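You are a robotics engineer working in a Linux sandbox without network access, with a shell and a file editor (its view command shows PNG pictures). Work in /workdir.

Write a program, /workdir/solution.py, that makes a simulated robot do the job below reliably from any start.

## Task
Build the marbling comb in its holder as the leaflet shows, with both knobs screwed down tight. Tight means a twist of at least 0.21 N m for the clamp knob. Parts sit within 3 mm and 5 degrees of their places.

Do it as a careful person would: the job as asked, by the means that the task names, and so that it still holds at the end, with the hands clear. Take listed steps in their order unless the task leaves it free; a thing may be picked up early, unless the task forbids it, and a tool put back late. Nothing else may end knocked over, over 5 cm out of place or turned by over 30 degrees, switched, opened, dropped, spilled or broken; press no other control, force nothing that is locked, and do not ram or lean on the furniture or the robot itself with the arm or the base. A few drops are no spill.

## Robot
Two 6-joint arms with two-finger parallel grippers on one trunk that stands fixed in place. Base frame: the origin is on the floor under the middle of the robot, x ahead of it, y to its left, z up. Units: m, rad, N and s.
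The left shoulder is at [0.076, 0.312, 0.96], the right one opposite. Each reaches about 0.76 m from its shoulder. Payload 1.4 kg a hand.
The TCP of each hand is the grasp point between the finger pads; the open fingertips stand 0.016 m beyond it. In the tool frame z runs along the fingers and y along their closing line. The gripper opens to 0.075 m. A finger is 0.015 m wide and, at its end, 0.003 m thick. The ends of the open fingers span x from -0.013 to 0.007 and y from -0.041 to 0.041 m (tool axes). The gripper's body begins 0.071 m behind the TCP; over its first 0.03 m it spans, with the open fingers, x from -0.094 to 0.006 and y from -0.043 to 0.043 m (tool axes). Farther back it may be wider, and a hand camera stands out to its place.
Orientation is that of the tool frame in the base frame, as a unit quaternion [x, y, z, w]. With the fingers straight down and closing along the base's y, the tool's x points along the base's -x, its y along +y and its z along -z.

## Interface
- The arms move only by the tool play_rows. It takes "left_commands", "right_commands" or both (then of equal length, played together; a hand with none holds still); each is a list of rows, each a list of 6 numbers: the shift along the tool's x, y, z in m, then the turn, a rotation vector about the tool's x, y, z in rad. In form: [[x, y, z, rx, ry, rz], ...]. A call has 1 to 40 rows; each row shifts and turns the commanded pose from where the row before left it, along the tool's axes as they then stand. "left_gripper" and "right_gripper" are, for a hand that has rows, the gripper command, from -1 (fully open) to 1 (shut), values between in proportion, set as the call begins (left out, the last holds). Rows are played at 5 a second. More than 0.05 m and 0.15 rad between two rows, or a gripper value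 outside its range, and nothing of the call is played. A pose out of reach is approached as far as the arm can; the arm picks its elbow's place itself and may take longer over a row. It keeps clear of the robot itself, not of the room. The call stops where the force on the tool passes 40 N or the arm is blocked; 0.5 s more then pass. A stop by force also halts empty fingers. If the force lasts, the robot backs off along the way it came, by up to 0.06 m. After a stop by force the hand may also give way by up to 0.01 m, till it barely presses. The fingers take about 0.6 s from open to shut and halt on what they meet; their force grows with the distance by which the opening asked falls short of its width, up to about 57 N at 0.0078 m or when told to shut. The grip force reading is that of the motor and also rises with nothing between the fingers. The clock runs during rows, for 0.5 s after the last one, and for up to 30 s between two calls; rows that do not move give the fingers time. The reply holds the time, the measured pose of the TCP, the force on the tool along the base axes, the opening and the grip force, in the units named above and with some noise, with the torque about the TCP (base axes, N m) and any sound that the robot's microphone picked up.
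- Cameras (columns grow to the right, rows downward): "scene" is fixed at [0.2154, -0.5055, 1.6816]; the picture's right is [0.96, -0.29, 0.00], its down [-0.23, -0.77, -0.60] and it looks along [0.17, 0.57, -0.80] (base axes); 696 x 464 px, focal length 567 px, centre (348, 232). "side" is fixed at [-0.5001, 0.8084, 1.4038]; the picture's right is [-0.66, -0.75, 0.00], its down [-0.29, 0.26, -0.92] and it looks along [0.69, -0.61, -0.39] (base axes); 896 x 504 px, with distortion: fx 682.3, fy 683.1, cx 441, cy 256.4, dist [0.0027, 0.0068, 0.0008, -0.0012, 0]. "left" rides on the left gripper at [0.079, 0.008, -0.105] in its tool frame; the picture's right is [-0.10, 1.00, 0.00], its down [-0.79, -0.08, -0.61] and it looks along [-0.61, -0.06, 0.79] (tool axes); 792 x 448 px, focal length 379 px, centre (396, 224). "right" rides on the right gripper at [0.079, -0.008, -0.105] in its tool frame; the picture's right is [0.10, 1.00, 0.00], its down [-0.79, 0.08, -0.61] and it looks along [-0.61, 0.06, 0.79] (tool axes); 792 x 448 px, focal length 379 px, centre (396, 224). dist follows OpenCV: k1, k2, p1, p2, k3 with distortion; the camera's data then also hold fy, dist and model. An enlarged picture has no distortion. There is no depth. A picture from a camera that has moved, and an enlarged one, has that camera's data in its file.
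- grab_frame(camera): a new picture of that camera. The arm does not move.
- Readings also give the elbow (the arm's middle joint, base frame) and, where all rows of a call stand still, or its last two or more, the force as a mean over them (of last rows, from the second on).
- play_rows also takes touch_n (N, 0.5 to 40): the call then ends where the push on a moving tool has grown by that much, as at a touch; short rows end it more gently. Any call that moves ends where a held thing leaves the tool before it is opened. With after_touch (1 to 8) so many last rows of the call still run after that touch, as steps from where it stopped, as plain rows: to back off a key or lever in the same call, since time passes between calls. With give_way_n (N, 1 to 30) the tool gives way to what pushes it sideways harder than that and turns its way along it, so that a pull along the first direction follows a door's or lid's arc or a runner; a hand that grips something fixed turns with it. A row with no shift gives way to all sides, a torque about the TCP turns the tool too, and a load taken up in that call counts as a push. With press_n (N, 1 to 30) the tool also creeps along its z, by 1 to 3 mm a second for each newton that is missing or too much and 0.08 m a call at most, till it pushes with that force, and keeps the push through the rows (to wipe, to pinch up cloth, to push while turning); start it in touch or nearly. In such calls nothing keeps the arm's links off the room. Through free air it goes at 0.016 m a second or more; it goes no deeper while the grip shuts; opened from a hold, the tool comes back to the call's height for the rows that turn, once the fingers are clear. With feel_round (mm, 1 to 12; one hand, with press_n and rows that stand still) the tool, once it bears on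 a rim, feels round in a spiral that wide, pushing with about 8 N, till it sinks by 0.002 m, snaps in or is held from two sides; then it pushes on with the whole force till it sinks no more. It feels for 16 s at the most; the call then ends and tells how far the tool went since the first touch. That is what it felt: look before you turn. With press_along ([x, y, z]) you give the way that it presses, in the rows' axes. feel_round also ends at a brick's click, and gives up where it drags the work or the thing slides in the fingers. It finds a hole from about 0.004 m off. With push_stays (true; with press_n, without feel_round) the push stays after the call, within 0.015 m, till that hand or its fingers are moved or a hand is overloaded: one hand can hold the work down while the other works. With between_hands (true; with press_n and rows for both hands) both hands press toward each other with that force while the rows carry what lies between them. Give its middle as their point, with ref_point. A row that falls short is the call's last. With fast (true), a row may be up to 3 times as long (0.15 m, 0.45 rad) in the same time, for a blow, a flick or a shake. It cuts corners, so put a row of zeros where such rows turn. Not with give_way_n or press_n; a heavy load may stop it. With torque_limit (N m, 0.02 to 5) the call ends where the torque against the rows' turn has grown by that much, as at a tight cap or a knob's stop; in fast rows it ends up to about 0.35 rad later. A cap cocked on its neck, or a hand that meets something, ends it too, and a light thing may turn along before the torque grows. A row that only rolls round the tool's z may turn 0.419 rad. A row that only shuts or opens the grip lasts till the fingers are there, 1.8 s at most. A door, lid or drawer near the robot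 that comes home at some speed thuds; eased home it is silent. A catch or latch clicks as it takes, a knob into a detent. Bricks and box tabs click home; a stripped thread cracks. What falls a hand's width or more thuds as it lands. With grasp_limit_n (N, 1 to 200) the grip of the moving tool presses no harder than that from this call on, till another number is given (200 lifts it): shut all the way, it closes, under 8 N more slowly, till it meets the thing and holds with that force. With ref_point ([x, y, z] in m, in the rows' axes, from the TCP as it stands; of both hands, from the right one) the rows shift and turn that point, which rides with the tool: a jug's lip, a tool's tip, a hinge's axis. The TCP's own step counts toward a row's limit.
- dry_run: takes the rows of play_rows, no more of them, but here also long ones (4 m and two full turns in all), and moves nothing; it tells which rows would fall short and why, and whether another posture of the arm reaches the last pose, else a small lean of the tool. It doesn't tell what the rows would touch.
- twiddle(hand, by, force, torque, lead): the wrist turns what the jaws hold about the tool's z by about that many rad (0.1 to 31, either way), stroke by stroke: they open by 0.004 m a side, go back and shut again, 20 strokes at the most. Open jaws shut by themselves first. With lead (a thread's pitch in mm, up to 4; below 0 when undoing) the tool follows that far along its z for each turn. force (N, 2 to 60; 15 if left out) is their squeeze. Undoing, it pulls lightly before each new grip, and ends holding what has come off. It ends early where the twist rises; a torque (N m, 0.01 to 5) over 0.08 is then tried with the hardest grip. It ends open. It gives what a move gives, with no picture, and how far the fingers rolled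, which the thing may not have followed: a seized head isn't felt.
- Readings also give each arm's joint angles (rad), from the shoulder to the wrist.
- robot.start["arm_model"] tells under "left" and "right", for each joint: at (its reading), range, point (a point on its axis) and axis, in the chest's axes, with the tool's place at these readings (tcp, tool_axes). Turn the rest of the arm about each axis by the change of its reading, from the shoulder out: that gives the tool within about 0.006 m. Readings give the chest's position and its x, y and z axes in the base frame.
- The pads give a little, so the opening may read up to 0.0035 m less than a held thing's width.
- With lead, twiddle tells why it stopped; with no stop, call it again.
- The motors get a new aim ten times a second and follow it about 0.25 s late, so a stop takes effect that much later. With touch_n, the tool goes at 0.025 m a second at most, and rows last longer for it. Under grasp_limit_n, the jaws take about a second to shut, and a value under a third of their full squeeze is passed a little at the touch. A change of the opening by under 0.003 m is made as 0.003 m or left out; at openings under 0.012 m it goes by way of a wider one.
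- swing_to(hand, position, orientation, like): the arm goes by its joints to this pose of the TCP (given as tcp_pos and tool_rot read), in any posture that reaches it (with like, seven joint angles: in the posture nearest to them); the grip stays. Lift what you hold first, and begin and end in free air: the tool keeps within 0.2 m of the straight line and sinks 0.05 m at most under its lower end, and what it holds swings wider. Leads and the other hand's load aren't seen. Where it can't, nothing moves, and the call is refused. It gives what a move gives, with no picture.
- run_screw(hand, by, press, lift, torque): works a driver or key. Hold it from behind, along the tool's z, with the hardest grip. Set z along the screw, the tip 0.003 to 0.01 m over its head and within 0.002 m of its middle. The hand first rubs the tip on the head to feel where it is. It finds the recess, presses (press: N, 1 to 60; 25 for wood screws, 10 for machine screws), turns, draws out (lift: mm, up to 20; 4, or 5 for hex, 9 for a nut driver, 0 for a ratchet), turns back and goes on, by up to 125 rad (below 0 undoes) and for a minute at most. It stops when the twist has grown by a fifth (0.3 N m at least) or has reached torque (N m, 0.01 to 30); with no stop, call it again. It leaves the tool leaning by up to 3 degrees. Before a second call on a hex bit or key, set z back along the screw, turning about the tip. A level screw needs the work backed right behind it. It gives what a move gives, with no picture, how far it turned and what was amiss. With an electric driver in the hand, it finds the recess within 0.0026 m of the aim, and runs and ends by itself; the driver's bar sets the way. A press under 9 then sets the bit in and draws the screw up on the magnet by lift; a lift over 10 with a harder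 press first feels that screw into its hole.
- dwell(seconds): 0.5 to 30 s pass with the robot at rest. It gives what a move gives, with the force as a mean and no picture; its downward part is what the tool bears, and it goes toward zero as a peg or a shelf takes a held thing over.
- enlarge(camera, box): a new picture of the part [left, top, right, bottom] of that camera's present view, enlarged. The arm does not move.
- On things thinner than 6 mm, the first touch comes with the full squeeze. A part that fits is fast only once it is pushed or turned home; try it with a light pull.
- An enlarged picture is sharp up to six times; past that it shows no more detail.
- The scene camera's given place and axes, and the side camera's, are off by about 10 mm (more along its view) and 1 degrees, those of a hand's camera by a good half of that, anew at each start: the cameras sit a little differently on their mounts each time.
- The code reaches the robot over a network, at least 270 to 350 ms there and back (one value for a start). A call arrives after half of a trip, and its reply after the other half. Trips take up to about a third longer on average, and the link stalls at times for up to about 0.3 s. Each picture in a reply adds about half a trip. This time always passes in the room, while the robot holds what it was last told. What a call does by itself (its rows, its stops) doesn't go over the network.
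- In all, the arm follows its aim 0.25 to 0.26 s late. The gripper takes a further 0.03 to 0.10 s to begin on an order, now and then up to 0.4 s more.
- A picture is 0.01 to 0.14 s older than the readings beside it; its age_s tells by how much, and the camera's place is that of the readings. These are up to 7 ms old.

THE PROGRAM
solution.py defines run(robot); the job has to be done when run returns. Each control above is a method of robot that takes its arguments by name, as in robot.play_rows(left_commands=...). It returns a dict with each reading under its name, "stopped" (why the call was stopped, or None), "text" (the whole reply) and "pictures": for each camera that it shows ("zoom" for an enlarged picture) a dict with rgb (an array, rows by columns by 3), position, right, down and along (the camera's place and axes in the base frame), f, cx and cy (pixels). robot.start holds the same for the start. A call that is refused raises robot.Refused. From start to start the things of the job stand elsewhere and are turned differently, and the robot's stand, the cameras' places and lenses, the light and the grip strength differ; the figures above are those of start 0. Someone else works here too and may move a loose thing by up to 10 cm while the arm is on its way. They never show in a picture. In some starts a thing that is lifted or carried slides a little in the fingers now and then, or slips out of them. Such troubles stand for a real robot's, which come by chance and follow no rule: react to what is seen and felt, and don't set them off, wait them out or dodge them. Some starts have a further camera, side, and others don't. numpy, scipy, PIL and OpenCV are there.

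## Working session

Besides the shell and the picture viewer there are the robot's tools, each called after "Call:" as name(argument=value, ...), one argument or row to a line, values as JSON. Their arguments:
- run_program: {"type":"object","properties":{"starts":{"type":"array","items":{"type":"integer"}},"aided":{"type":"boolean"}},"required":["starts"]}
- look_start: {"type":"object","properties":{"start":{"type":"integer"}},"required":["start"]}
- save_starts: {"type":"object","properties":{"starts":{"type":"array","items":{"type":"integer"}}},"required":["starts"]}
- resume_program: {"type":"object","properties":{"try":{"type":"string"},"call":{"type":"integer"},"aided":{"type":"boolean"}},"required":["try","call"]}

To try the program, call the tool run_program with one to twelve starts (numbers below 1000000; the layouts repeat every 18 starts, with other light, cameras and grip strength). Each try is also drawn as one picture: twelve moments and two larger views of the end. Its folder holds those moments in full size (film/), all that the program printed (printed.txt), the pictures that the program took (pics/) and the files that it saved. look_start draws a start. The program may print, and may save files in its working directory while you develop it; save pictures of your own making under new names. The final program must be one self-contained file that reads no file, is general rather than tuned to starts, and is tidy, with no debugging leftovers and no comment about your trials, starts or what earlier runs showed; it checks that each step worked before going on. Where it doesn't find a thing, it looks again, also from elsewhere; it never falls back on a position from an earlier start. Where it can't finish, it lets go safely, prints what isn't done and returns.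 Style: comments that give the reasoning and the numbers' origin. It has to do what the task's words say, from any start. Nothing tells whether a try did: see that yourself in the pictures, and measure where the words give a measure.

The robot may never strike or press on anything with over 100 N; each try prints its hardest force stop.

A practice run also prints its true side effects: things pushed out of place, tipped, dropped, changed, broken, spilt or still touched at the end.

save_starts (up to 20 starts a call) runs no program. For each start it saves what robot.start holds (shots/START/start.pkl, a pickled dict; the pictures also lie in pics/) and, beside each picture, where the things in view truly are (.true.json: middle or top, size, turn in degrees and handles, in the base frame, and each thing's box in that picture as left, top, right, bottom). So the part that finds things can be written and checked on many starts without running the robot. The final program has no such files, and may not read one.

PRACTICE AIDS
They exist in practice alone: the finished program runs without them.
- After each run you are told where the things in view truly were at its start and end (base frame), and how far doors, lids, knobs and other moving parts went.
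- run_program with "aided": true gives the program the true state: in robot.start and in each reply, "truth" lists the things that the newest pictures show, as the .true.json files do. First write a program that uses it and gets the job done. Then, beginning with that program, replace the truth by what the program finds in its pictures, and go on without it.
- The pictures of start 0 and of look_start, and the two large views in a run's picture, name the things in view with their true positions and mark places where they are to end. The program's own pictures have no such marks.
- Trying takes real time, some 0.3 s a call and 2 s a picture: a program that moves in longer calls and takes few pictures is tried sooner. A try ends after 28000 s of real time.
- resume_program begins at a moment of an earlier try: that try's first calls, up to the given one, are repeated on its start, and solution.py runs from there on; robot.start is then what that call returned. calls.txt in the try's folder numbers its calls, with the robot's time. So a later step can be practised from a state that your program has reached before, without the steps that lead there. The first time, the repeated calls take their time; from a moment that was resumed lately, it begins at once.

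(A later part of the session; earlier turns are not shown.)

```bash
cd /workdir; head -c 29000 src/60_building.py
```

```text
# ---------------------------------------------------------------- fitting the parts

RELEASE = 11 * MM  # a pin or peg is let go this far above its seat, where the fingers are well clear of the bar
CORK_TOP = HEAD + CORK_THICKNESS
CLAMP_TOP = CORK_TOP + CLAMP_THICKNESS
# Each part's place in the pin bar's frame, in the leaflet's order, each row from right to left.
PLACES = ([(shape, (x, y, HEAD / 2)) for shape, holes in ((THICK, THICK_HOLES), (THIN, THIN_HOLES), (PEG, PEG_HOLES)) for x, y, _ in holes]
          + [(CORK, (0, 0, CORK_TOP)), (CLAMP, (0, 0, CLAMP_TOP))] + [(KNOB, (0, s * STUD_Y, CLAMP_TOP + 12)) for s in (-1, 1)])
HOME = 2.2 * MM  # a part may stand this high over its place: the 3 mm allowed, less the error of measuring it
FLAT = np.pi / 4  # from one flat of a knob to the next
TIGHT = 0.45  # N m
KNOB_OPENING = 42 * MM  # wide enough to swing round a knob's corners
LIGHT_GRIP, FIRM_GRIP = 10, 35  # N


def tops(shape):
    """The points of a part by which it is judged to be home, and pressed there."""
    return grid([0], (-110, 110), [0]) * MM if shape in THICKNESS else HEAD / 2 * MM * UP[None]


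class Builder(Fetcher):
    """Fits the parts. The soft joints make each small move half a millimetre wrong, so all fits end by touch.

    A place is a thing at the pose where it belongs; it is in `fitted` once the part is there.
    """

    def fetch_for(self, place, goals, lift):
        """Gets the small part that is due, from the right, into a hand. Returns the arm and the best of the goal poses."""
        parts = sorted((thing for thing in self.loose if thing.shape is place.shape), key=lambda thing: thing.pose.p[1])
        onward = self.fitting(self.find(place.shape), goals, lift)
        parts = [part for part in parts if part.pose.p[1] < parts[0].pose.p[1] + 0.15]
        arm = self.fetch(max(parts, key=lambda part: (self.plan(part, onward, 0) or [0])[0]), onward)
        score, tools = self.rate(arm, arm.load.pose[None], goals, 1.0, np.array([arm.width + PLAY - 2 * MM]), lift)
        if score[0] == 0:
            raise Trouble(f"a {place.shape.name} sits badly in the fingers")
        return arm, tools[0] @ arm.load.pose

    def sight_bar(self, views, bar, point, others):
        """The pin bar's pose as the views show it round a point, with the heads that sit in it."""
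        heads = [Rod(t.shape.head / MM, (0, HEAD - 0.8), (self.holder.pose.inv @ t.pose.p)[:2] / MM, step=1.5)
                 for t in self.fitted if t.shape in (THICK, THIN, PEG)]
        strips = [t.at(bar @ self.holder.pose.inv @ t.pose) for t in self.fitted if t.shape in THICKNESS]
        comb = Thing(Shape("comb", BAR.solids + heads), bar)
        fit = locate(views, comb, [1.5 * MM] * 3 + [0.2 * DEG] * 3, others + strips, point, tries=5)
        note("bar", round(fit.share, 2), fit.count, ((fit.pose @ (bar.inv @ point) - point) / MM).round(1), (fit.pose.minus(bar)[3:] / DEG).round(1))  # DEV
        for view in views:  # DEV
            keep(view, *others, Thing(BAR, fit.pose))  # DEV
        return fit.pose if fit.share > 0.65 and fit.count >= 20 else bar

    def sight_part(self, arm, bar, spread):
        """Measures the held pin, peg or knob and the bar under it in one picture. Returns the bar's pose."""
        arm.check_load()
        tip = arm.load.shape.tip
        view = arm.look(arm.held().pose @ (0.6 * tip), 0.15)
        held = arm.held()
        for doubt in (spread, 2.5, 5):  # it may have slid in the fingers
            fit = locate([view], held, doubt * in_own_axes(held.pose, [1.3, 0.8, 1.3, 0.8, 2.5, 0]), [Thing(BAR, bar + -2.5 * MM * UP)], by_colour=False)
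            note("in hand", round(fit.share, 2), fit.count, (turn_vector((held.pose.inv @ fit.pose).R) / DEG).round(1), "tip", ((held.pose.inv @ fit.pose @ tip - tip) / MM).round(1))  # DEV
            if fit.share > 0.76:
                arm.load.pose, held.pose = arm.pose.inv @ fit.pose, fit.pose
                return self.sight_bar([view], bar, held.pose @ tip, [held])
        keep(view, held.at(fit.pose))  # DEV
        raise Trouble(f"a {held.shape.name} is not in the hand as it should be")

    def sight_strip(self, arm, bar, spread):
        """Measures the held strip and the bar under it with the other hand's camera. Returns the bar's pose."""
        arm.check_load()
        views = self.stud_views(self.other(arm))
        held, hand = arm.held(), Thing(HAND, arm.pose)
        for doubt in (spread, 3, 5):
            fit = locate(views, held, doubt * in_own_axes(held.pose, [1.5, 1.5, 0.7, 0.4, 0.7, 0.7]), [hand], by_colour=False, tries=6)
            note("in hand", round(fit.share, 2), fit.count, ((held.pose.inv @ fit.pose).minus(Pose()) / UNITS).round(1))  # DEV
            if fit.share > 0.72:
                arm.load.pose, held.pose = arm.pose.inv @ fit.pose, fit.pose
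                break
        return self.sight_bar(views, bar, bar.p, [held, hand])

    def stud_views(self, arm):
        return [arm.look(stud - 0.012 * UP, 0.17) for stud in self.holder.pose @ STUD_TOPS]

    def sight_seat(self, place, views, bar):
        """The pose of a part that is in its place or up to 15 mm over it, or None if the views do not show it there.

        It is measured against the bar in the same views, as the joints' play shifts both by up to 4 mm.
        """
        shape, back = place.shape, self.holder.pose.inv
        shift = self.sight_bar(views, bar, place.pose.p, [place.at(bar @ back @ place.pose)]) @ back
        others = [thing.at(shift @ thing.pose) for thing in [self.holder] + self.fitted if thing is not place]
        seat = shift @ place.pose
        spins, spread = ((0, FLAT / 2), [0.7, 0.7, 2, 1, 1, 6]) if shape is KNOB else ((0,), [0.7, 0.7, 2, 1.5, 1, 0.3])
        guesses = [seat @ level(rise * MM * UP, spin) for rise in (0, 5, 10, 15) for spin in spins]
        fit = best_of(views, place, guesses, spread, others, by_colour=False)
        colour = shape in (THICK, THIN, PEG) and colour_match(views[0], seat, shape.patches[:1])
        note("seated", shape.name, round(fit.share, 2), fit.count, round(colour, 2), (fit.pose.minus(seat) / UNITS).round(1))  # DEV
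        for view in views:  # DEV
            keep(view, place.at(fit.pose))  # DEV
        return shift.inv @ fit.pose if fit.share > 0.7 else place.pose if colour > 0.4 else None

    def confirm(self, place, views, bar):
        """Checks that a part which has been let go is down in its place."""
        seen = self.sight_seat(place, views, bar)
        if seen is None or (seen @ tops(place.shape) - place.pose @ tops(place.shape))[:, 2].max() > HOME:
            raise Trouble(f"a {place.shape.name} does not seem to sit in its place")

    # ------------------------------------------------------------ pins and pegs

    def insert(self, place):
        """Sets a pin or peg into its hole in the bar."""
        if place in self.fitted:
            return
        bar, length = self.holder.pose, norm(place.shape.tip) - HEAD / 2 * MM
        hole = bar.inv @ place.pose.p * [1, 1, 0]
        arm, goal = self.fetch_for(place, level(place.pose.p + RELEASE * UP, HEADINGS), length - 5 * MM)
        pin = arm.load

        def tool(height):  # with the tip that far over the hole
            return bar @ level(hole + height * UP - pin.shape.tip, goal.yaw - bar.yaw) @ pin.pose.inv

        def tip():
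            return bar.inv @ arm.held().pose @ pin.shape.tip - hole

        self.go(arm, tool(8 * MM), hold=2)
        for _ in range(5):
            bar = self.sight_part(arm, bar, 1)
            for _ in range(3):
                arm.settle(tool(2.5 * MM), pin.pose @ pin.shape.tip, (0.5 * MM, 1.5 * MM), 5)
                bar = self.sight_part(arm, bar, 0.7)
                note("off", (tip() / MM).round(1))  # DEV
                if norm(tip()[:2]) < 0.7 * MM:
                    break
            arm.line(arm.aim_for(tool(-8 * MM)), pace=0.07, hold=1)
            note("in", (tip() / MM).round(1))  # DEV
            if -4.5 * MM < tip()[2] < -2.5 * MM:  # the point rubs on the rim
                arm.line(arm.aim + -4 * MM * UP, pace=0.07, hold=1)
            for _ in range(3):
                if tip()[2] < -4.5 * MM:
                    break
                # The tip stands on the bar, which tells its range from the camera. Draw it across the hole.
                bar = self.sight_part(arm, bar, 1)
                sight = bar.inv @ (arm.pose @ arm.mount.p) - hole - tip()
                miss = tip() - sight * np.clip(tip()[2] / sight[2], -0.02, 0.02)
                arm.line(arm.aim + bar.R @ (-(miss + 1.5 * MM * unit(miss)) * [1, 1, 0]), pace=0.02, hold=2)
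                note("drawn", (miss / MM).round(1), (tip() / MM).round(1))  # DEV
            if tip()[2] < -4.5 * MM:
                bar = self.sight_part(arm, bar, 1)  # the pin may as well have tipped in the fingers
                note("seen", (tip() / MM).round(1))  # DEV
                if tip()[2] < -3 * MM and norm(tip()[:2]) < 3 * MM:
                    break
            arm.line(arm.command(tool(7 * MM)), pace=0.2, hold=2)
        else:
            raise Trouble(f"a {pin.shape.name} does not enter its hole")
        arm.line(arm.aim_for(tool(RELEASE - length)), pace=0.15, hold=1, touch_n=15)
        note("down", (tip() / MM).round(1))  # DEV
        self.let_go(arm, 0.025)
        self.confirm(place, [arm.look(place.pose.p, 0.13)], bar)
        self.fitted.append(place)

    # ------------------------------------------------------------ strips

    def lower_over(self, arm, studs, over, depth, sight):
        """Lowers the held part over studs till they are `depth` deep in it.

        `over` is its pose in the bar's frame with the underside level with their tops; `sight` measures it and the bar.
        Returns the bar's pose as last seen.
        """
        part, bar, holes = arm.load, self.holder.pose, over.inv @ studs
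        turns = np.arange(1, 40) * np.pi / 4
        spiral = 3.3 * MM * np.sin(turns / 10)[:, None] * about(2, turns)[..., 0]  # out and back in, five times round

        def tool(height):
            return bar @ (over + height * UP) @ part.pose.inv

        def offsets():
            return bar.inv @ arm.held().pose @ holes - studs

        for _ in range(5):
            bar = sight(arm, bar, 1.5)
            for _ in range(3):
                arm.settle(tool(3 * MM), part.pose @ holes.mean(0), (0.5 * MM, 1.5 * MM), 4)
                bar = sight(arm, bar, 0.7)
                note("off", (offsets() / MM).round(1).tolist())  # DEV
                if norm(offsets()[:, :2]).max() < 0.8 * MM:
                    break
            arm.line(arm.aim_for(tool(-9 * MM)), pace=0.07, hold=1)
            for rub in range(3):
                if rub:
                    arm.play(arm.aim + spiral, hold=1)
                bar = sight(arm, bar, 1)
                note("on", rub, (offsets() / MM).round(1).tolist(), arm.force)  # DEV
                if offsets()[:, 2].max() < -depth and norm(offsets()[:, :2]).max() < 3 * MM:
                    return bar
            arm.line(arm.command(tool(8 * MM)), pace=0.2, hold=2)
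        raise Trouble(f"a {part.shape.name} does not go over its stud")

    def fetch_strip(self, strip, goal):
        """Gets a strip into a hand that can bring it to the goal. Returns the arm.

        No arm reaches the holder with a hand that points down, as it must to take a strip off the rack.
        So the other hand takes it over, by its faces.
        """
        edges, faces = GRIPS[strip.shape], FACE_GRIPS[strip.shape]
        scores = {}
        for giver in self.arms.values():  # the taker's camera must point away from the giver, not to block its view
            fit = faces.fit * (SIDE[giver.side] * faces.poses.R[:, 1, 2] < 0)
            scores[giver] = self.rate(self.other(giver), faces.poses, goal[None], fit[:, None], faces.width + PLAY, 0.015, [strip])[0]

        def pairs(giver, holds):
            return scores[giver] * (SIDE[giver.side] * (holds.inv.p[..., 1, None] - faces.poses.inv.p[:, 1]) > HANDS_APART)

        onward = np.array([pairs(arm, edges.poses).max(1) * edges.firm for arm in scores])
        if strip.shape is CORK and (self.plan(strip, onward, 0) or [0])[0] < 0.15:  # the clamp bar lies too close to it
            self.put_away(self.fetch(self.find(CLAMP), self.movable(self.find(CLAMP))))
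        giver = self.fetch(strip, onward)
        best = pairs(giver, giver.load.pose).argmax()
        note("face", faces.poses.inv.p[best] / MM, round(bearing(faces.poses.inv.R[best][:, 2]) / DEG), faces.poses.inv.R[best][2, 1].round(), scores[giver][best].round(2))  # DEV
        return self.hand_over(giver, faces.poses[best], faces.width[best])

    def lay(self, place):
        """Lays a strip over the studs, while the other hand's camera watches."""
        if place in self.fitted:
            return
        bar, over = self.holder.pose, Pose((STUD_HEIGHT * MM + THICKNESS[place.shape]) * UP)
        arm = self.fetch_strip(self.find(place.shape), bar @ over + -7 * MM * UP)
        helper = self.other(arm)
        self.go(arm, bar @ over @ arm.load.pose.inv + 10 * MM * UP, pace=0.6, hold=2)
        self.at_work.add(helper)
        points = bar @ (STUD_TOPS[:, None] + np.array([(-4, 0, -15), (0, 0, 25), (-22, 40, 25), (22, -40, 25)]) * MM).reshape(-1, 3)
        self.go(helper, self.viewpoint(helper, points, 0.0), 0.0, hold=2)
        bar = self.lower_over(arm, STUD_TOPS, over, 3 * MM, self.sight_strip)
        # The strip rides down on the lower finger, and the arm springs up by some 4 mm when rid of the clamp bar.
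        arm.play([], arm.width + (24 if place.shape is CLAMP else 16) * MM, hold=4)
        arm.load = None
        arm.line(arm.aim @ Pose(-0.055 * UP), pace=0.3, hold=1)
        self.confirm(place, self.stud_views(helper), bar)
        self.fitted.append(place)
        self.park(helper)

    # ------------------------------------------------------------ knobs

    def bring_knobs_near(self):
        """Sets far knobs down within easy reach, while the clamp bar is still there to rake them."""
        for knob in [thing for thing in self.loose if thing.shape is KNOB]:
            onward = self.movable(knob)
            if norm((knob.pose.p - self.nearest(knob).base)[:2]) > 0.56 or (self.plan(knob, onward, 0) or [0])[0] < 0.5:
                self.put_away(self.fetch(knob, onward))

    def screw_on(self, place):
        """Sets a knob on its stud, over which it drops by 6 mm before its thread bites, and screws it down."""
        stud = STUD_TOPS[norm(self.holder.pose @ STUD_TOPS - place.pose.p).argmin()]
        if place not in self.fitted:
            arm, goal = self.fetch_for(place, level(self.holder.pose @ (stud - KNOB.tip - 5 * MM * UP), HEADINGS), 0.015)
            self.go(arm, (goal + 13 * MM * UP) @ arm.load.pose.inv, hold=2)
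            self.lower_over(arm, stud[None], self.holder.pose.inv @ goal + 5 * MM * UP, 4 * MM, self.sight_part)
            self.let_go(arm)
            self.fitted.append(place)
            checkpoint(self, f"on{int(stud[1] > 0)}")  # DEV
        self.tighten(place)

    def turning_room(self, place):
        """The arm and grip with which a hand swings farthest round a knob on its stud, and its least and greatest heading."""
        options = []
        for arm, tilt in itertools.product(self.arms.values(), np.arange(35, 81, 5) * DEG):
            grip = Pose(7 * MM * UP, hand_turn(0, tilt).T) @ Pose(-3 * MM * UP)  # a little high, for the fingers to clear the clamp bar
            headings = bearing(place.pose.p - arm.base) + np.arange(-100, 101, 5) * DEG
            tools = level(place.pose.p, headings) @ grip.inv
            free = np.minimum(arm.leeway(tools + -2 * MM * UP), arm.leeway(tools + 18 * MM * UP)) > 0.07
            free[free] = self.clearance(arm, tools[free], KNOB_OPENING, [place]) > 2 * MM
            for run in np.split(np.arange(len(free)), np.flatnonzero(np.diff(free)) + 1):
                first, last = headings[run[[0, -1]]]
                if free[run[0]] and last - first > FLAT:
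                    flats = int((last - first - 0.01) / FLAT)
                    spare = (last - first - flats * FLAT) / 2
                    worth = flats + min(spare, 0.1) - 0.3 * abs(tilt - 45 * DEG)
                    options.append((worth, arm, grip, first + 0.7 * spare, last - 0.7 * spare))
        if not options:
            raise Trouble("no hand can turn a knob")
        return max(options, key=lambda option: option[0])[1:]

    def sight_knob(self, arm, place):
        """A knob's pose on its stud, as high and as turned as a hand's camera shows it."""
        view = arm.look(place.pose.p, 0.15)
        guesses = [place.pose @ level(rise * MM * UP, spin) for rise in (1, 5) for spin in (0, FLAT / 2)]
        fit = best_of([view], place, guesses, [1.5, 1.5, 1.5, 1, 1, 6], self.things([place]), by_colour=False)
        note("knob", round(fit.share, 2), fit.count, ((fit.pose.p - place.pose.p) / MM).round(1), round(wrap(fit.pose.yaw, FLAT) / DEG, 1))  # DEV
        keep(view, place.at(fit.pose))  # DEV
        if fit.share < 0.7:
            raise Trouble("a knob is not seen on its stud")
        return level(np.r_[place.pose.p[:2], fit.pose.p[2]], fit.pose.yaw)

    def tighten(self, place):
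        """Screws a knob down. The hand is tilted, so it can't roll: it swings round the stud, stroke by stroke."""
        arm, grip, least, most = self.turning_room(place)
        note("ROOM", arm.side, round(np.arccos(-grip.R[2, 2]) / DEG), round(least / DEG), round(most / DEG))  # DEV

        def tool(heading):
            return level(knob.p, heading) @ grip.inv

        def arc(first, last, drop=0.0):
            return [arm.command(tool(heading) + -drop * UP) for heading in np.linspace(first, last, int(abs(last - first) / 0.13) + 2)]

        def heading():
            return (arm.pose @ grip).yaw

        knob = place.pose + 18 * MM * UP
        self.go(arm, tool((least + most) / 2), KNOB_OPENING, hold=2)
        knob = self.sight_knob(arm, place)
        for stroke in range(60):
            first = most - (most - knob.yaw) % FLAT
            arm.play([arm.aim] * 3 + arc(heading(), first), KNOB_OPENING, hold=2)
            arm.find_aim()
            if stroke % 6 == 5:
                knob = self.sight_knob(arm, place)
            arm.settle(tool(first), grip.p, (1.5 * MM, 2 * MM), 2)
            self.grasp(arm, KNOB, 0.031, LIGHT_GRIP)
            stopped = arm.play(arc(first, least, 1.5 * MM), hold=2, torque_limit=0.12)
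            note("stroke", stroke, round((first - heading()) / DEG, 1), round((heading() - least) / DEG, 1), round(arm.opening / MM, 1), arm.force, arm.torque, stopped)  # DEV
            if stopped or arm.torque[2] > 0.15 or heading() - least > 4 * DEG:
                checkpoint(self, f"snug{int(knob.p[1] > self.holder.pose.p[1])}")  # DEV
                arm.play([], 0.0, hold=3, grasp_limit_n=FIRM_GRIP)
                aim = heading()
                while aim > least and arm.torque[2] < TIGHT:
                    aim -= 1.5 * DEG
                    arm.play([arm.command(tool(aim))], hold=3)
                    note("twist", round((first - heading()) / DEG, 1), round((heading() - aim) / DEG, 1), round(arm.opening / MM, 1), arm.force, arm.torque)  # DEV
                if arm.torque[2] >= TIGHT and OVER[0] and knob.p[1] > self.holder.pose.p[1]:  # DEV
                    for _ in range(16):  # DEV
                        aim -= 1.5 * DEG; arm.play([arm.command(tool(aim))], hold=3)  # DEV
                        note("over", round((first - heading()) / DEG, 1), round((heading() - aim) / DEG, 1), round(arm.opening / MM, 1), arm.force, arm.torque)  # DEV
                        if arm.torque[2] > OVER[0] or aim < least - 5 * DEG: break  # DEV
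                    break  # DEV
                if arm.torque[2] >= TIGHT:
                    break
            knob = level(knob.p, heading())
        else:
            raise Trouble("a knob does not come tight")
        arm.play([arm.command(tool(heading()))], hold=2)
        arm.play([], KNOB_OPENING, hold=3)
        arm.rise(0.03, hold=2)
        self.confirm(place, [arm.look(place.pose.p, 0.15)], self.holder.pose)

    # ------------------------------------------------------------ when a step has not worked

    def press(self, point, depth):
        """Presses a point down with the tips of the closed fingers."""
        arm = min(self.arms.values(), key=lambda arm: norm(point - arm.base))
        heading, tilt = grid(np.arange(-40, 41, 20), np.arange(20, 71, 10)).T * DEG
        tools = Pose(point + 4 * MM * UP, hand_turn(bearing(point - arm.base) + heading, tilt)) @ Pose(np.array([-6, 0, -15]) * MM)
        score = self.reach(arm, tools, 0.03) * self.room(arm, tools, np.zeros(len(tilt)), 0.03) * (1 - 0.2 * tilt)
        tool = tools[score.argmax()]
        self.go(arm, tool + HOVER, 0.0, hold=1)
        self.descend(arm, tool)
        arm.shift(-(depth + 0.012) * UP, pace=0.2, hold=1, touch_n=8)
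        arm.line(arm.command(tool + HOVER), pace=0.4)

    def review(self, place):
        """Looks whether a part has got to its place after all, and presses it home if it stands high."""
        self.fitted, points = [thing for thing in self.fitted if thing is not place], tops(place.shape)
        for _ in range(3):
            seen = self.sight_seat(place, [self.view_of(self.nearest(place), place)], self.holder.pose)
            if seen is None:
                return
            heights = (seen @ points - place.pose @ points)[:, 2]
            if place.shape is KNOB or heights.max() < HOME:
                self.fitted.append(place)
                return
            self.press((seen @ points)[heights.argmax()], heights.max())
        raise Trouble(f"a {place.shape.name} does not go home")

    def empty_hands(self):
        """Draws the hands up from where they are and sets down what they hold."""
        for arm in sorted(self.at_work, key=lambda arm: arm.load is not None):
            with contextlib.suppress(Trouble):
                arm.check_load()
            if not arm.load and arm.reply[arm.side + "_grip_force"] > 3:
                arm.play([], arm.opening + PLAY, hold=3)
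            arm.rise(0.055, pace=0.3, hold=1)
            if arm.load:
                self.put_away(arm)
            elif len(self.at_work) > 1:
                self.park(arm)

    def recover(self, place=None):
        """Empties the hands and finds anew where everything is."""
        spots = [(arm, arm.pose.p * [1, 1, 0] + self.table * UP) for arm in self.at_work]
        self.empty_hands()
        if place:
            self.review(place)
        if self.leaflet and place not in self.fitted:
            views = [view for arm, spot_ in spots for view in self.sweep(arm, 2, spot_)]
            for arm in sorted(self.arms.values(), key=lambda arm: arm not in self.at_work):
                views += self.sweep(arm, 4)
            self.find_things(views)

    def persist(self, step, *place):
        """Does a step, and after a trouble looks round and does it again. Returns whether it has worked."""
        for attempt in range(6):
            try:
                if attempt:
                    self.recover(*place)
                step(*place)
                return True
            except (Trouble, ValueError) as trouble:  # the latter from a fit or a plan that has nothing to go by
                note("TROUBLE", trouble, "/".join(f"{f.name}:{f.lineno}" for f in __import__("traceback").extract_tb(trouble.__traceback__)))  # DEV
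                print(f"Trouble: {trouble}.")
        return False

    # ------------------------------------------------------------ the job

    def get_ready(self):
        if not self.leaflet:
            self.find_things(self.survey())

    def build(self):
        """Builds the comb. Returns the names of the parts that are not fitted."""
        ready = self.persist(self.get_ready)
        checkpoint(self, "survey")  # DEV
        for done, (shape, at) in enumerate(PLACES):
            if done < FIRST[0]: continue  # DEV
            note("STEP", done, shape.name, max(arm.reply["clock"] for arm in self.arms.values()), round(_time.process_time()))  # DEV
            step = self.screw_on if shape is KNOB else self.lay if shape in THICKNESS else self.insert
            if ready and shape is CORK:
                self.persist(self.bring_knobs_near)
                checkpoint(self, "near")  # DEV
            if not (ready and self.persist(step, Thing(shape, self.holder.pose @ Pose(np.array(at) * MM)))):
                note("GIVEN UP", done); print("GIVEN UP", done); self.persist(self.recover)  # DEV
                if shape not in THICKNESS: continue  # DEV
                return [shape.name for shape, _ in PLACES[done:]]
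            checkpoint(self, f"done{done}")  # DEV
        return []

    def withdraw(self):
        """Leaves both hands empty and clear of the work."""
        for _ in range(3):
            with contextlib.suppress(Trouble, ValueError):
                self.empty_hands()
                for arm in list(self.at_work):
                    self.park(arm)
                return
        for arm in self.at_work:
            if arm.load:  # with no place found for it, it is lowered till it rests
                arm.rise(self.table - arm.pose.p[2], touch_n=6)
                self.let_go(arm, 0.06)
```

```bash
cd /workdir; tail -c +29001 src/60_building.py; cat src/90_run.py; cat dev/lg.sh; sed -n 1,76p src/30_arm.py
```

```text
def run(robot):
    _ONLINE[0], robot = True, Counting(robot)  # DEV
    builder = Builder(robot)
    left = builder.build()
    builder.withdraw()
    note("END", left, max(arm.reply["clock"] for arm in builder.arms.values()), round(_time.process_time()), __import__("resource").getrusage(0).ru_maxrss // 1024)  # DEV
    print("Not fitted: " + ", ".join(left) if left else "The comb is built and both knobs are tight.")
#!/bin/bash
# lg.sh RUN START [from-pattern]: the telling lines of a log
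sed -n "/${3:-CHECKPOINT survey}/,\$p" /workdir/runs/$1_start$2/log.txt | grep -v -E "^(play|settle|look|view|candidate|sight|mount)" | cut -c1-${W:-130} | tr -s ' '

# ---------------------------------------------------------------- the arms
# Link sizes and joint ranges are those of robot.start["arm_model"]. The six angles used here are:
# bearing, lean of the upper arm, bend of the elbow, bend of the wrist, side swing and roll.

UPPER_ARM, FOREARM, WRIST_LINK = 0.264, 0.25224, 0.074
WRIST_TO_TCP = np.array([0.044, 0, 0.1663])
JOINT_LOW = np.array([-2.0, -1.5, 0.46, -1.27, -1.48, -2.02])  # the elbow is kept off its stretched, singular end
JOINT_HIGH = np.array([2.0, 2.0, 2.3, 1.74, 1.48, 2.02])  # and from folding the hand into the arm's own base


def arm_base(side):
    return np.array([0.06, 0.3 * SIDE[side], 0.96])


def forward(side, q):
    """The tool's pose at joint angles q."""
    leans = np.cumsum(q[..., 1:4], -1)
    out, up = (trig(leans) @ [UPPER_ARM, FOREARM, WRIST_LINK] for trig in (np.sin, np.cos))
    wrist = arm_base(side) + np.stack([(out + 0.02) * np.cos(q[..., 0]), (out + 0.02) * np.sin(q[..., 0]), up], -1)
    R = about(2, q[..., 0]) @ about(1, leans[..., 2]) @ about(0, -q[..., 4]) @ about(2, q[..., 5])
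    return Pose(wrist + R @ WRIST_TO_TCP, R)


def inverse(side, pose):
    """The joint angles for a tool pose; out of reach the elbow's bend comes out negative."""
    wrist = pose.p - pose.R @ WRIST_TO_TCP - arm_base(side)
    R = about(2, -bearing(wrist)) @ pose.R
    last = np.arctan2(R[..., 0, 2], R[..., 2, 2]) % (2 * np.pi)
    out = norm(wrist[..., :2]) - 0.02 - WRIST_LINK * np.sin(last)
    up = wrist[..., 2] - WRIST_LINK * np.cos(last)
    cosine = (out ** 2 + up ** 2 - UPPER_ARM ** 2 - FOREARM ** 2) / (2 * UPPER_ARM * FOREARM)
    bend = np.arccos(np.clip(cosine, -1, 1))
    lean = np.arctan2(out, up) - np.arctan2(FOREARM * np.sin(bend), UPPER_ARM + FOREARM * np.cos(bend))
    return np.stack([bearing(wrist), lean, bend + np.minimum(1 - cosine, 0), last - lean - bend,
                     np.arcsin(np.clip(R[..., 1, 2], -1, 1)), np.arctan2(R[..., 1, 0], R[..., 1, 1])], -1)


def nominal_mount(side):
    """The hand camera in the tool frame, as the robot gives it."""
    s = SIDE[side]
    axes = np.array([[-0.0975 * s, 0.9952, 0], [-0.7872, -0.0772 * s, -0.6119], [-0.609, -0.0596 * s, 0.791]])
    return Pose([0.0792, 0.0078 * s, -0.1047], turn(turn_vector(axes.T)))


# A finger's outline as its own camera sees it, in mm, with y counted outward from the pad.
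FINGER_OUTLINE = np.array([(-41.5, 0.6, -31.4), (-6.2, -0.4, 13.8), (6.2, -0.2, 15.3), (8.0, 1.8, 13.6),
                           (8.3, 6.4, -13.5), (9.1, 21.2, -51.3)])
# Slices through a finger: z, far x, near x and thickness.
FINGER_SLICES = np.array([(15.5, -6, 5, 2), (12, -8, 8, 2.5), (4, -14, 8, 4), (-14, -27, 8.5, 6.5), (-34, -44, 9, 14),
                          (-52, -68, 9, 21.5), (-68, -94, 9, 30)])
CAMERA_RADIUS, CAMERA_BEHIND = 21, 9  # mm: a ball round the camera, its middle this far behind the lens


def on_finger(points, finger, opening):
    return points * MM * [1, finger, 1] + [0, finger * opening / 2, 0]


def finger_cover(view, mount, opening):
    """The pixels that the hand's own fingers and their rail cover."""
    corners = [[(x, y, z) for x, y in ((far, 0), (near, 0), (near, thick))] for z, far, near, thick in FINGER_SLICES]
    corners.append([(-94, 0, -90), (9, 0, -90), (9, 30, -90)])
    pieces = [on_finger(np.array(a + b), s, opening) for s in (-1, 1) for a, b in zip(corners, corners[1:])]
    pieces.append(grid([8], (-60, 60), (-57, -90)) * MM)
    cover = np.zeros(view.covered.shape, np.uint8)
    for piece in pieces:
        pixels = view.project(view.pose @ mount.inv @ piece).clip(-9000, 9000)
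        cv2.fillConvexPoly(cover, cv2.convexHull(pixels.round().astype(np.int32)), 1)
    return cv2.dilate(cover, np.ones((5, 5), np.uint8)) > 0


def hand_distance(points, opening, camera):
    """No more than the distance of points (tool frame) from the hand, whose sizes are in mm here."""
    x, y, z = np.moveaxis(points / MM, -1, 0)
    y = np.abs(y)
    far, near, thick = (np.interp(-z, -FINGER_SLICES[:, 0], FINGER_SLICES[:, k]) for k in (1, 2, 3))
```

```bash
cd /workdir; grep -E "^(STEP|TROUBLE|GIVEN|END|ROOM|knob|stroke|twist|over|seated)" runs/021_start69/log.txt | cut -c1-130 | tr -s ' ' | sed -n '1,200p'
```

```text
STEP 13 guide peg 73.8 33
seated guide peg 0.99 138 0.11 [ 0.7 -0.4 0. 0.1 0.3 -0. ]
STEP 14 guide peg 150.3 39
seated guide peg 0.93 156 0.04 [ 0.8 -0.8 -0.1 0. -0. 0. ]
STEP 15 cork strip 205.4 47
seated cork strip 0.85 190 0 [ 0.4 -0.8 15.7 0.2 -0. -0.1]
TROUBLE a cork strip does not seem to sit in its place persist:2317/lay:2151/confirm:2020
seated cork strip 0.99 223 0 [ 0.1 -0.6 16. 0. 0.1 -0.2]
seated cork strip 0.99 266 0 [ 0.8 -0.1 -0.4 0. 0.2 0. ]
STEP 16 clamp bar 336.4 62
seated clamp bar 0.84 150 0 [ 0.2 0.1 0.2 -0.3 -0.3 -0. ]
STEP 17 knob 428.2 71
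ROOM right 45 -31 62
knob 0.94 243 [-0.3 -0.6 6.6] 10.1
stroke 0 86.0 0.5 29.4 [-3.1 -1.66 -0.02] [ 0.04 -0.08 0.05] None
stroke 1 90.0 0.5 29.4 [-2.65 -1.25 0.28] [ 0.05 -0.06 0.03] None
stroke 2 90.0 0.5 29.4 [-1.86 -1.42 0.05] [ 0.04 -0.11 0.05] None
stroke 3 90.0 0.5 29.4 [-2.19 -1.59 -0.42] [0.04 0.05 0.02] None
stroke 4 90.0 0.4 29.1 [-1.97 -1.33 0.89] [-0.05 0.07 0.01] None
knob 0.95 226 [ 0.2 -0.4 4.7] 14.0
stroke 5 90.0 0.5 29.4 [-2.25 -1.09 0.47] [ 0.03 -0.06 0.08] None
stroke 6 89.6 0.8 29.4 [-1.75 -1.12 0.72] [-0.1 0.04 0.01] None
stroke 7 90.3 0.5 29.4 [-1.21 -1.71 -0.1 ] [0.06 0. 0.02] None
stroke 8 90.2 0.3 29.4 [-2.2 -1.85 -0.16] [0.08 0.03 0.05] None
stroke 9 89.8 0.5 29.4 [-0.76 -1.06 0.12] [-0.01 0.1 0.03] None
stroke 10 89.8 0.7 29.4 [-1.91 -1.37 -0.04] [0.02 0.07 0.02] None
knob 0.95 226 [-1.2 0.3 3.2] 14.4
stroke 11 90.1 0.6 29.4 [-2.03 -1.95 0. ] [-0.05 -0.1 0. ] None
stroke 12 90.0 0.6 29.4 [-1.68 -1.26 -0.08] [-0.05 0. 0.03] None
stroke 13 90.0 0.6 29.4 [-2.01 -1.93 0.22] [0.07 0.02 0.02] None
stroke 14 90.1 0.4 29.4 [-1.25 -1.62 -0.14] [-0.03 0. 0.03] None
stroke 15 90.2 0.2 29.4 [-2.72 -1.9 0.25] [ 0.12 -0.1 0.05] None
stroke 16 89.6 0.6 29.4 [0.92 0.28 1.8 ] [0. 0.12 0.03] None
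knob 0.95 225 [-1.1 -0.6 1.6] 14.0
stroke 17 90.2 0.3 29.4 [-1.58 -1.53 1.24] [-0.02 0.12 0. ] None
stroke 18 90.1 0.3 29.4 [-2.01 -1.26 0.2 ] [-0.07 -0.05 0.04] None
stroke 19 89.8 0.5 29.4 [-2.37 -1.45 -0.24] [0.05 0.09 0.08] None
stroke 20 90.1 0.3 29.4 [-1.48 -1.13 0.72] [ 0.09 -0.08 0.06] None
stroke 21 89.6 0.7 29.4 [-0.79 -0.69 -0.11] [0.09 0.05 0.01] None
stroke 22 90.5 0.2 29.4 [-0.48 -1.03 1.25] [0.03 0.03 0.01] None
knob 0.91 194 [-1.1 0.1 0.3] 13.7
stroke 23 89.7 0.5 29.4 [-2.96 -1.76 0.86] [ 0.1 -0.08 0.05] None
stroke 24 49.9 40.6 29.4 [0.4 0.3 1. ] [ 0.08 0.06 -0.04] stopped in row 9 (right hand): the torque grew by the amount asked; the
twist 50.3 1.2 29.1 [-1.3 -1.06 0.2 ] [ 0.1 -0.05 0.04]
twist 51.3 1.6 29.1 [-1.63 -1.32 0.12] [ 0.11 -0.06 0.1 ]
twist 52.6 1.9 29.1 [-0.85 -0.61 0.8 ] [ 0.07 -0.03 0.14]
twist 54.1 1.8 29.1 [-1.99 -1.15 0.27] [ 0.05 -0.12 0.11]
twist 55.6 1.8 29.1 [-0.97 -0.99 -0.26] [ 0.02 -0.03 0.11]
twist 57.1 1.8 29.1 [-1.9 -1.36 0.14] [ 0.09 -0.07 0.13]
twist 58.5 2.0 29.1 [-0.92 -0.59 0.94] [-0.03 -0.07 0.14]
twist 59.9 2.0 29.1 [-0.5 -0.29 1.48] [-0.03 -0.06 0.18]
twist 61.4 2.0 29.1 [-0.53 -0.57 -0.39] [-0.07 -0.05 0.13]
twist 63.0 1.9 29.1 [-2.21 -1.28 0.78] [ 0.01 -0.05 0.15]
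twist 64.1 2.3 29.1 [-1.91 -1.04 -0.11] [-0.05 -0.12 0.13]
twist 65.6 2.3 29.1 [-1.38 -0.81 -0.01] [-0.08 -0.06 0.2 ]
twist 67.3 2.1 29.1 [-2.68 -1.35 0.44] [ 0.08 -0.07 0.19]
twist 68.5 2.5 29.1 [-2.29 -0.99 0.1 ] [-0.12 -0.08 0.19]
twist 69.9 2.5 29.1 [-1.22 -1.22 -0.05] [-0.09 -0.11 0.14]
twist 71.7 2.3 29.1 [-2.27 -1.08 0.13] [-0.07 -0.05 0.18]
twist 73.1 2.3 29.1 [-2.4 -1.28 0.18] [-0.06 -0.09 0.23]
twist 74.8 2.2 29.1 [-2.17 -1.63 -0.13] [-0.01 -0.08 0.2 ]
twist 76.2 2.2 29.1 [-1.95 -1.43 0.14] [ 0.04 -0.08 0.21]
twist 77.6 2.3 29.1 [-2.23 -1.16 0.19] [-0.09 -0.1 0.27]
twist 79.0 2.5 29.1 [-1.92 -1.33 0.19] [-0.14 -0.08 0.22]
twist 80.5 2.5 29.1 [-2.47 -1.92 -0.09] [-0.1 -0.07 0.22]
twist 82.0 2.5 29.1 [-2.07 -1.38 0.12] [-0.05 -0.07 0.23]
twist 83.5 2.5 29.1 [-0.77 -1.51 -0.13] [-0.07 -0.07 0.25]
twist 84.9 2.5 29.1 [-1.68 -1.25 0.05] [-0.04 -0.04 0.31]
twist 86.8 2.2 29.1 [-1.61 -1.87 0.17] [-0.06 -0.08 0.29]
twist 88.1 2.4 29.1 [-2.69 -1.98 -0.06] [ 0. -0.07 0.27]
twist 89.6 2.3 29.1 [-3.37 -2.32 0.11] [-0.02 -0.05 0.29]
stroke 25 -0.1 91.0 29.7 [-3.5 0. -0.2] [ 0.04 0.01 -0.04] stopped in row 3 (right hand): the torque grew by the amount asked; 
twist 0.3 1.1 29.1 [3.03 0.7 0.39] [-0.1 0.06 0.19]
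twist 0.9 2.0 29.1 [ 3.59 0.18 -0.05] [-0.08 0.01 0.35]
twist 2.5 1.9 29.1 [2.49 0.09 0.08] [-0.03 0. 0.37]
twist 3.8 2.2 29.1 [ 3.72 -0.13 0.32] [-0.14 0.03 0.43]
twist 5.1 2.4 29.1 [ 3.23 0.3 -0.15] [ 0.01 -0.02 0.37]
twist 6.5 2.4 29.1 [3.52 0.51 0.16] [0.01 0.06 0.4 ]
twist 8.0 2.4 29.1 [ 3.36 -0.06 0.26] [0.03 0. 0.39]
twist 9.7 2.3 29.1 [1.5 0.09 0.18] [ 0.04 -0.08 0.45]
seated knob 0.96 201 0 [-1. 1.5 0.5 0.4 -0.4 6.1]
STEP 18 knob 870.8 88
ROOM left 50 -65 28
knob 0.91 216 [ 0.2 -1.7 7.7] -20.5
stroke 0 89.6 0.4 29.4 [-1.52 -1.82 -2.99] [-0.04 -0.07 0.02] None
stroke 1 90.1 0.3 29.1 [-3.26 -0.42 -0.21] [-0.08 -0.09 0.05] None
stroke 2 89.7 0.6 29.4 [-0.91 0.01 -0.38] [0.02 0.06 0.08] None
stroke 3 89.7 0.9 29.4 [-1.89 -0.17 -0.03] [0. 0.07 0.07] None
stroke 4 90.6 0.4 29.4 [-1.7 -0.29 -0.03] [ 0. -0.1 0.08] None
knob 0.93 222 [ 0.8 -0.1 6.3] -19.4
stroke 5 89.6 0.8 29.4 [-1.77 0.13 0.33] [-0.01 0.06 0.05] None
stroke 6 90.3 0.4 29.4 [-2.53 0.42 0.33] [-0.05 -0.09 0.03] None
stroke 7 90.1 0.3 29.4 [-1.03 0.39 1.2 ] [ 0.07 -0.08 0.05] None
stroke 8 89.5 0.8 29.4 [-1.13 -0.28 0.19] [-0.05 0.04 0.04] None
stroke 9 90.1 0.7 29.4 [-2.91 0.34 -0.5 ] [-0.08 -0.07 0.01] None
stroke 10 90.4 0.3 29.4 [-0.86 -0.1 -1.42] [-0.04 -0.06 0.05] None
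knob 0.9 216 [-1. -0.3 4.2] -19.4
stroke 11 89.9 0.4 29.4 [-0.74 0.46 0.7 ] [-0.04 0.02 0.05] None
stroke 12 89.5 0.9 29.4 [-1.79 0. 0.23] [-0.04 0.04 0.04] None
stroke 13 90.3 0.6 29.4 [-1.86 0.31 -0.54] [-0.05 -0.02 0.01] None
stroke 14 89.8 0.8 29.4 [-2.09 -0.31 -0.62] [-0.01 -0.02 0.03] None
stroke 15 90.3 0.5 29.4 [-1.22 0.16 0.04] [-0.01 -0.09 0.03] None
stroke 16 89.9 0.7 29.4 [-1.85 0.2 0.09] [0. 0.05 0.03] None
knob 0.9 216 [-0.1 -0.2 2.6] -18.8
stroke 17 90.3 0.3 29.4 [-2.23 0.46 0.01] [-0.07 0.04 0.04] None
stroke 18 89.7 0.6 29.4 [-3.26 0.63 -0.8 ] [ 0. -0.07 0.02] None
stroke 19 90.0 0.6 29.4 [-2.22 0.25 -0.83] [-0.03 -0.04 0. ] None
stroke 20 89.7 0.9 29.4 [-2.56 0.11 0.19] [-0.05 0.07 0.03] None
stroke 21 90.3 0.6 29.4 [-2.18 0.11 -0.02] [-0.02 -0.06 0.03] None
stroke 22 90.0 0.7 29.4 [-1.46 -0.49 0.17] [-0.12 0.04 0. ] None
knob 0.92 219 [-1.1 -0.3 1.2] -19.1
stroke 23 89.7 1.0 29.4 [-2.05 0.18 -0.3 ] [-0.07 0. 0.04] None
stroke 24 89.6 1.4 30.8 [-1.75 -0.55 0.39] [-0.03 0.07 0.17] None
twist 90.2 1.1 30.5 [-2.21 -0.74 -1.68] [-0.15 -0.05 0.18]
stroke 25 0.0 90.8 30.8 [-3.9 1.7 0.6] [-0.1 -0.08 -0.04] stopped in row 3 (left hand): the torque grew by the amount asked; th
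twist 0.5 1.1 30.5 [ 0.98 -1.89 1.46] [0.06 0.04 0.14]
twist 1.7 1.3 30.5 [ 1.1 -2.6 1.62] [ 0.12 -0.08 0.22]
twist 2.8 1.8 30.5 [ 0.56 -1.76 2.55] [-0.11 -0.03 0.16]
twist 4.2 1.9 30.5 [ 0.62 -1.36 2.29] [-0.1 -0.08 0.19]
twist 5.6 1.9 30.5 [-0.5 -1.5 1.78] [-0.02 -0.06 0.21]
twist 7.1 2.0 30.5 [ 0.12 -1.69 2.61] [-0.11 -0.05 0.21]
twist 8.9 1.6 30.5 [ 1.46 -2.15 1.69] [ 0.02 -0.02 0.25]
twist 9.9 2.1 30.5 [ 0.47 -1.51 0.89] [-0.09 -0.09 0.24]
twist 11.4 2.1 30.5 [ 0.89 -2.23 2.1 ] [-0.08 0.02 0.31]
twist 13.0 2.1 30.5 [ 1.14 -2.01 1.29] [-0.04 -0.08 0.28]
twist 14.4 2.1 30.8 [ 0.78 -1.11 -0.87] [ 0.07 -0.08 0.32]
twist 15.5 2.5 30.8 [ 1.6 -1.59 1.84] [-0.09 0.19 0.34]
twist 17.2 2.3 30.8 [ 1.71 -2.33 1.51] [-0.01 0.17 0.37]
twist 18.6 2.5 30.8 [ 0.86 -2.16 0.78] [0.09 0.11 0.42]
twist 20.0 2.5 30.8 [-0.66 -2.02 3.13] [-0.12 -0.06 0.36]
twist 21.8 2.2 30.8 [ 0.97 -2.04 0.74] [0.01 0.13 0.36]
twist 22.9 2.6 30.8 [-0.65 -1.75 2.76] [-0.16 -0.02 0.37]
twist 24.7 2.3 31.1 [-0.23 -1.25 0.31] [0.14 0.14 0.6 ]
over 26.4 2.2 31.1 [-0.17 -2.02 2.68] [-0.01 0.08 0.44]
over 27.6 2.4 31.1 [-1.14 -1.7 -0.39] [0.05 0.09 0.49]
over 29.3 2.2 31.1 [ 0.71 -2.25 2.4 ] [0.14 0.21 0.48]
over 30.6 2.4 31.1 [-0.47 -1.98 0.57] [0.15 0.09 0.53]
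over 31.9 2.6 31.1 [ 0.71 -1.44 2.19] [0.02 0.27 0.4 ]
over 33.3 2.7 31.1 [ 1.02 -1.91 0.39] [0.05 0.05 0.46]
over 35.1 2.4 31.1 [ 0.35 -1.84 -1.46] [ 0.05 -0.02 0.45]
over 36.8 2.2 31.1 [ 2.03 -2.53 -0.14] [0.14 0.08 0.43]
over 38.3 2.2 31.1 [ 0.28 -1.67 -1.94] [ 0.04 -0.06 0.4 ]
over 39.9 2.2 31.1 [ 2.18 -2.92 0.25] [0.13 0.09 0.42]
over 41.2 2.3 31.1 [ 1.26 -2.08 -1.13] [ 0.01 -0.01 0.4 ]
over 42.5 2.5 31.1 [ 1.68 -1.79 1.11] [-0.03 0.11 0.31]
over 44.3 2.2 31.1 [ 1.62 -2.6 1.16] [ 0.15 -0.12 0.5 ]
over 46.1 2.0 31.1 [-0.08 -1.84 -2.18] [ 0.04 -0.08 0.37]
over 47.6 1.9 30.8 [ 0.48 -2.08 -1.69] [-0.07 -0.06 0.32]
over 49.1 1.9 30.8 [ 0.61 -2.2 -1.14] [0.07 0.02 0.37]
seated knob 0.94 243 0 [ 0.2 0.6 1.6 -0.1 -0.2 6.2]
END [] 1309.0 104 240
```

```bash
cd /workdir; ls runs/021_start69; grep -i -E "sound|hear|crack" runs/021_start*/log.txt | cut -c1-200 | sed -E 's/play (left|right) ([0-9.]+) .*(sound|Sound|hear)/\1 \2 \3/' | head -30; for s in 55 58 59 63; do echo == $s; grep -E "^(STEP|TROUBLE|GIVEN|END|ROOM|knob|seated)" runs/021_start$s/log.txt | cut -c1-130 | tr -s ' '; done
```

```text
calls.txt
film
film.png
kept.pkl
log.txt
pics
printed.txt
solution.py
state_done13.pkl
state_done14.pkl
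state_done15.pkl
state_done16.pkl
state_done17.pkl
state_done18.pkl
state_near.pkl
state_on0.pkl
state_on1.pkl
state_snug0.pkl
state_snug1.pkl
state_survey.pkl
views.pkl
runs/021_start56/log.txt:right 452.8 heard: thud
runs/021_start65/log.txt:right 804.0 heard: thud
runs/021_start67/log.txt:right 1001.5 heard: thud
== 55
STEP 13 guide peg 74.6 33
seated guide peg 0.99 110 0.29 [ 0.6 0.4 0. -0.1 0.2 0. ]
STEP 14 guide peg 146.3 39
seated guide peg 0.91 198 0.31 [ 0. -0.2 -0.1 -0.1 -0.4 -0. ]
STEP 15 cork strip 221.1 51
seated cork strip 0.43 99 0 [-1.1 0.5 3.3 1. -0.4 -0.1]
TROUBLE a cork strip does not seem to sit in its place persist:2317/lay:2151/confirm:2020
seated cork strip 0.37 97 0 [-1.3 0.6 0.9 -1.8 0.5 0.3]
seated cork strip 0.94 243 0 [-0.6 0.1 8.7 3.2 -1. -0. ]
TROUBLE a cork strip does not seem to sit in its place persist:2317/lay:2151/confirm:2020
seated cork strip 0.98 279 0 [-0.3 -0. 8.7 3.3 -0.9 0.2]
seated cork strip 0.97 243 0 [-1.9 -0.3 -3. -0.2 0. -0.2]
STEP 16 clamp bar 604.9 108
seated clamp bar 0.76 166 0 [-0.4 -0.7 -0.4 0.1 -0.2 0.3]
STEP 17 knob 688.5 122
ROOM right 55 -23 70
knob 0.96 253 [0.5 0.9 6.4] 19.9
knob 0.96 232 [0.2 1.9 3.4] -21.3
knob 0.98 237 [0.1 1.8 1.9] -20.3
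knob 0.98 213 [-0.1 2. 0.6] -21.5
knob 1.0 212 [ 0. 2.2 -1. ] -21.0
seated knob 0.93 196 0 [-0.4 -0.7 -0.3 0.1 -0.2 7.5]
STEP 18 knob 1198.2 142
ROOM left 45 -58 38
knob 0.91 214 [ 1.9 -0.8 6. ] -10.5
knob 0.97 231 [ 0.1 -0.3 5.3] -11.8
knob 0.97 231 [ 0.5 -0.1 4. ] -10.9
== 58
STEP 13 guide peg 70.6 34
seated guide peg 0.9 166 0.2 [ 0.8 0.7 -0.1 -0.1 -0.1 -0. ]
STEP 14 guide peg 133.7 40
TROUBLE something is in the way of the left hand persist:2317/insert:2030/fetch_for:1949/fetch:1911/take:1678/descend:1643
seated guide peg 0.2 48 0.0 [-0.2 0.3 8.7 0.3 1.2 -0. ]
TROUBLE something is in the way of the left hand persist:2317/insert:2030/fetch_for:1949/fetch:1911/take:1678/descend:1643
seated guide peg 0.22 53 0.02 [ 0.1 -0.8 6.2 0.9 0.8 -0. ]
seated guide peg 0.97 109 0.17 [ 0.5 0. 0.1 0.1 0.1 -0. ]
STEP 15 cork strip 318.7 76
seated cork strip 0.84 168 0 [-0.6 0.6 -0.2 -0.1 0. -0. ]
STEP 16 clamp bar 462.4 102
seated clamp bar 0.86 237 0 [-2.6 0.2 -2.3 0. 0. -0.2]
STEP 17 knob 553.5 111
ROOM right 45 -58 82
knob 0.98 230 [-0.6 0.2 5.8] 9.6
knob 0.96 228 [-0.3 0.2 3.6] -11.4
knob 0.96 227 [-0. -0.1 1.1] -12.0
knob 0.97 203 [-1.1 0.5 -0.9] -8.8
seated knob 0.96 221 0 [-0.6 0.1 -0.4 -0. -0.2 5.9]
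STEP 18 knob 1005.9 126
ROOM left 45 -75 24
knob 0.88 230 [-0.3 -0.3 7. ] -19.5
knob 0.87 206 [-2.2 -1.2 5.5] 15.5
knob 0.95 227 [-2.4 -2. 4.2] 16.0
knob 0.94 223 [-2.6 -1.7 2.4] 15.7
knob 0.89 212 [-2.4 -2.1 1.1] 15.7
== 59
STEP 13 guide peg 72.1 34
seated guide peg 0.92 192 0.22 [-0.1 0.2 0.1 0.2 -0.7 0. ]
STEP 14 guide peg 172.5 47
seated guide peg 0.83 150 0.49 [-0.2 0.3 0.1 0. -0.1 -0. ]
STEP 15 cork strip 260.6 63
seated cork strip 1.0 219 0 [ 0.4 0.5 -0.7 -0.1 0.2 -0.1]
STEP 16 clamp bar 357.2 77
seated clamp bar 0.49 105 0 [-0.2 -0. -2.4 -3.6 1.5 0. ]
TROUBLE a clamp bar does not seem to sit in its place persist:2317/lay:2151/confirm:2020
seated clamp bar 0.53 176 0 [-0.3 0.8 -3.5 2.5 0.4 -0.1]
TROUBLE a clamp bar is not where it was persist:2317/lay:2140/fetch_strip:2130/fetch:1900/inspect:1628
seated clamp bar 0.73 185 0 [ 0.3 -0.6 -10.7 0.2 -0.2 -0.1]
STEP 17 knob 545.0 106
ROOM right 55 -53 86
knob 0.89 237 [ 0.4 -2. 6.2] 10.1
knob 0.96 150 [ 1.1 -0.5 4.2] -8.1
knob 0.94 147 [-0.3 -0.3 1.9] -8.3
seated knob 0.95 200 0 [-0.3 -0.8 -0.3 0. -0.2 10.6]
STEP 18 knob 853.0 117
TROUBLE a knob does not go over its stud persist:2317/screw_on:2170/lower_over:2110
seated knob 0.27 63 0 [ 0.2 0.1 -0.7 1.3 0.4 20.1]
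ROOM left 55 -90 47
knob 0.88 210 [0. 0.3 6.9] -20.6
knob 0.93 144 [-0.1 -0.1 4.7] 1.0
knob 0.93 144 [-0.5 -0.1 2.5] 0.5
== 63
STEP 13 guide peg 67.6 34
seated guide peg 0.92 161 0.31 [ 1. 0.8 -0.2 0.1 0. 0. ]
STEP 14 guide peg 136.3 40
TROUBLE a guide peg is not where it was persist:2317/insert:2030/fetch_for:1949/fetch:1906/rake:1888/inspect:1628
seated guide peg 0.15 38 0.01 [-0.3 -0.1 13.2 0.2 -1.2 0. ]
seated guide peg 0.92 182 0.31 [-0.2 -0.5 -0. -0. -0.3 0. ]
STEP 15 cork strip 374.5 86
TROUBLE a knob is not where it was persist:2317/bring_knobs_near:2162/fetch:1902/inspect:1628
TROUBLE a cork strip has slipped out of the fingers persist:2317/lay:2140/fetch_strip:2130/fetch:1911/take:1687/check_load:851
seated cork strip 0.42 122 0 [-1.2 -0.4 5.4 3.6 0.3 -0.5]
seated cork strip 0.82 187 0 [ 0.1 -0.8 16.1 0. 0.3 0.3]
TROUBLE a cork strip does not seem to sit in its place persist:2317/lay:2151/confirm:2020
seated cork strip 0.83 204 0 [ 0.3 -0.5 15.9 -0. -0.2 0.3]
seated cork strip 0.99 234 0 [ 0.8 -0.5 -0.5 -0.1 -0.1 -0.1]
STEP 16 clamp bar 749.6 143
seated clamp bar 0.69 169 0 [-0.2 -0.1 -0.2 0. -0.1 -0.1]
TROUBLE a clamp bar does not seem to sit in its place persist:2317/lay:2151/confirm:2020
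seated clamp bar 0.9 254 0 [-0.2 -0.2 -0.5 -0. -0.8 -0. ]
STEP 17 knob 855.7 159
ROOM right 60 -24 69
knob 0.92 142 [ 1.2 -1.3 7.7] 20.5
knob 0.94 147 [1.1 0.8 5.5] 22.2
knob 0.98 154 [-0.1 1.1 3.6] 22.3
knob 0.97 203 [0.6 1.6 2.5] -22.4
knob 0.96 151 [0.7 0.8 1.1] -22.4
seated knob 0.96 201 0 [ 0.1 1.2 -1. 0.1 -0.2 16.2]
STEP 18 knob 1315.6 174
ROOM left 45 -57 36
knob 0.94 220 [1.9 0.4 6.7] -10.3
```

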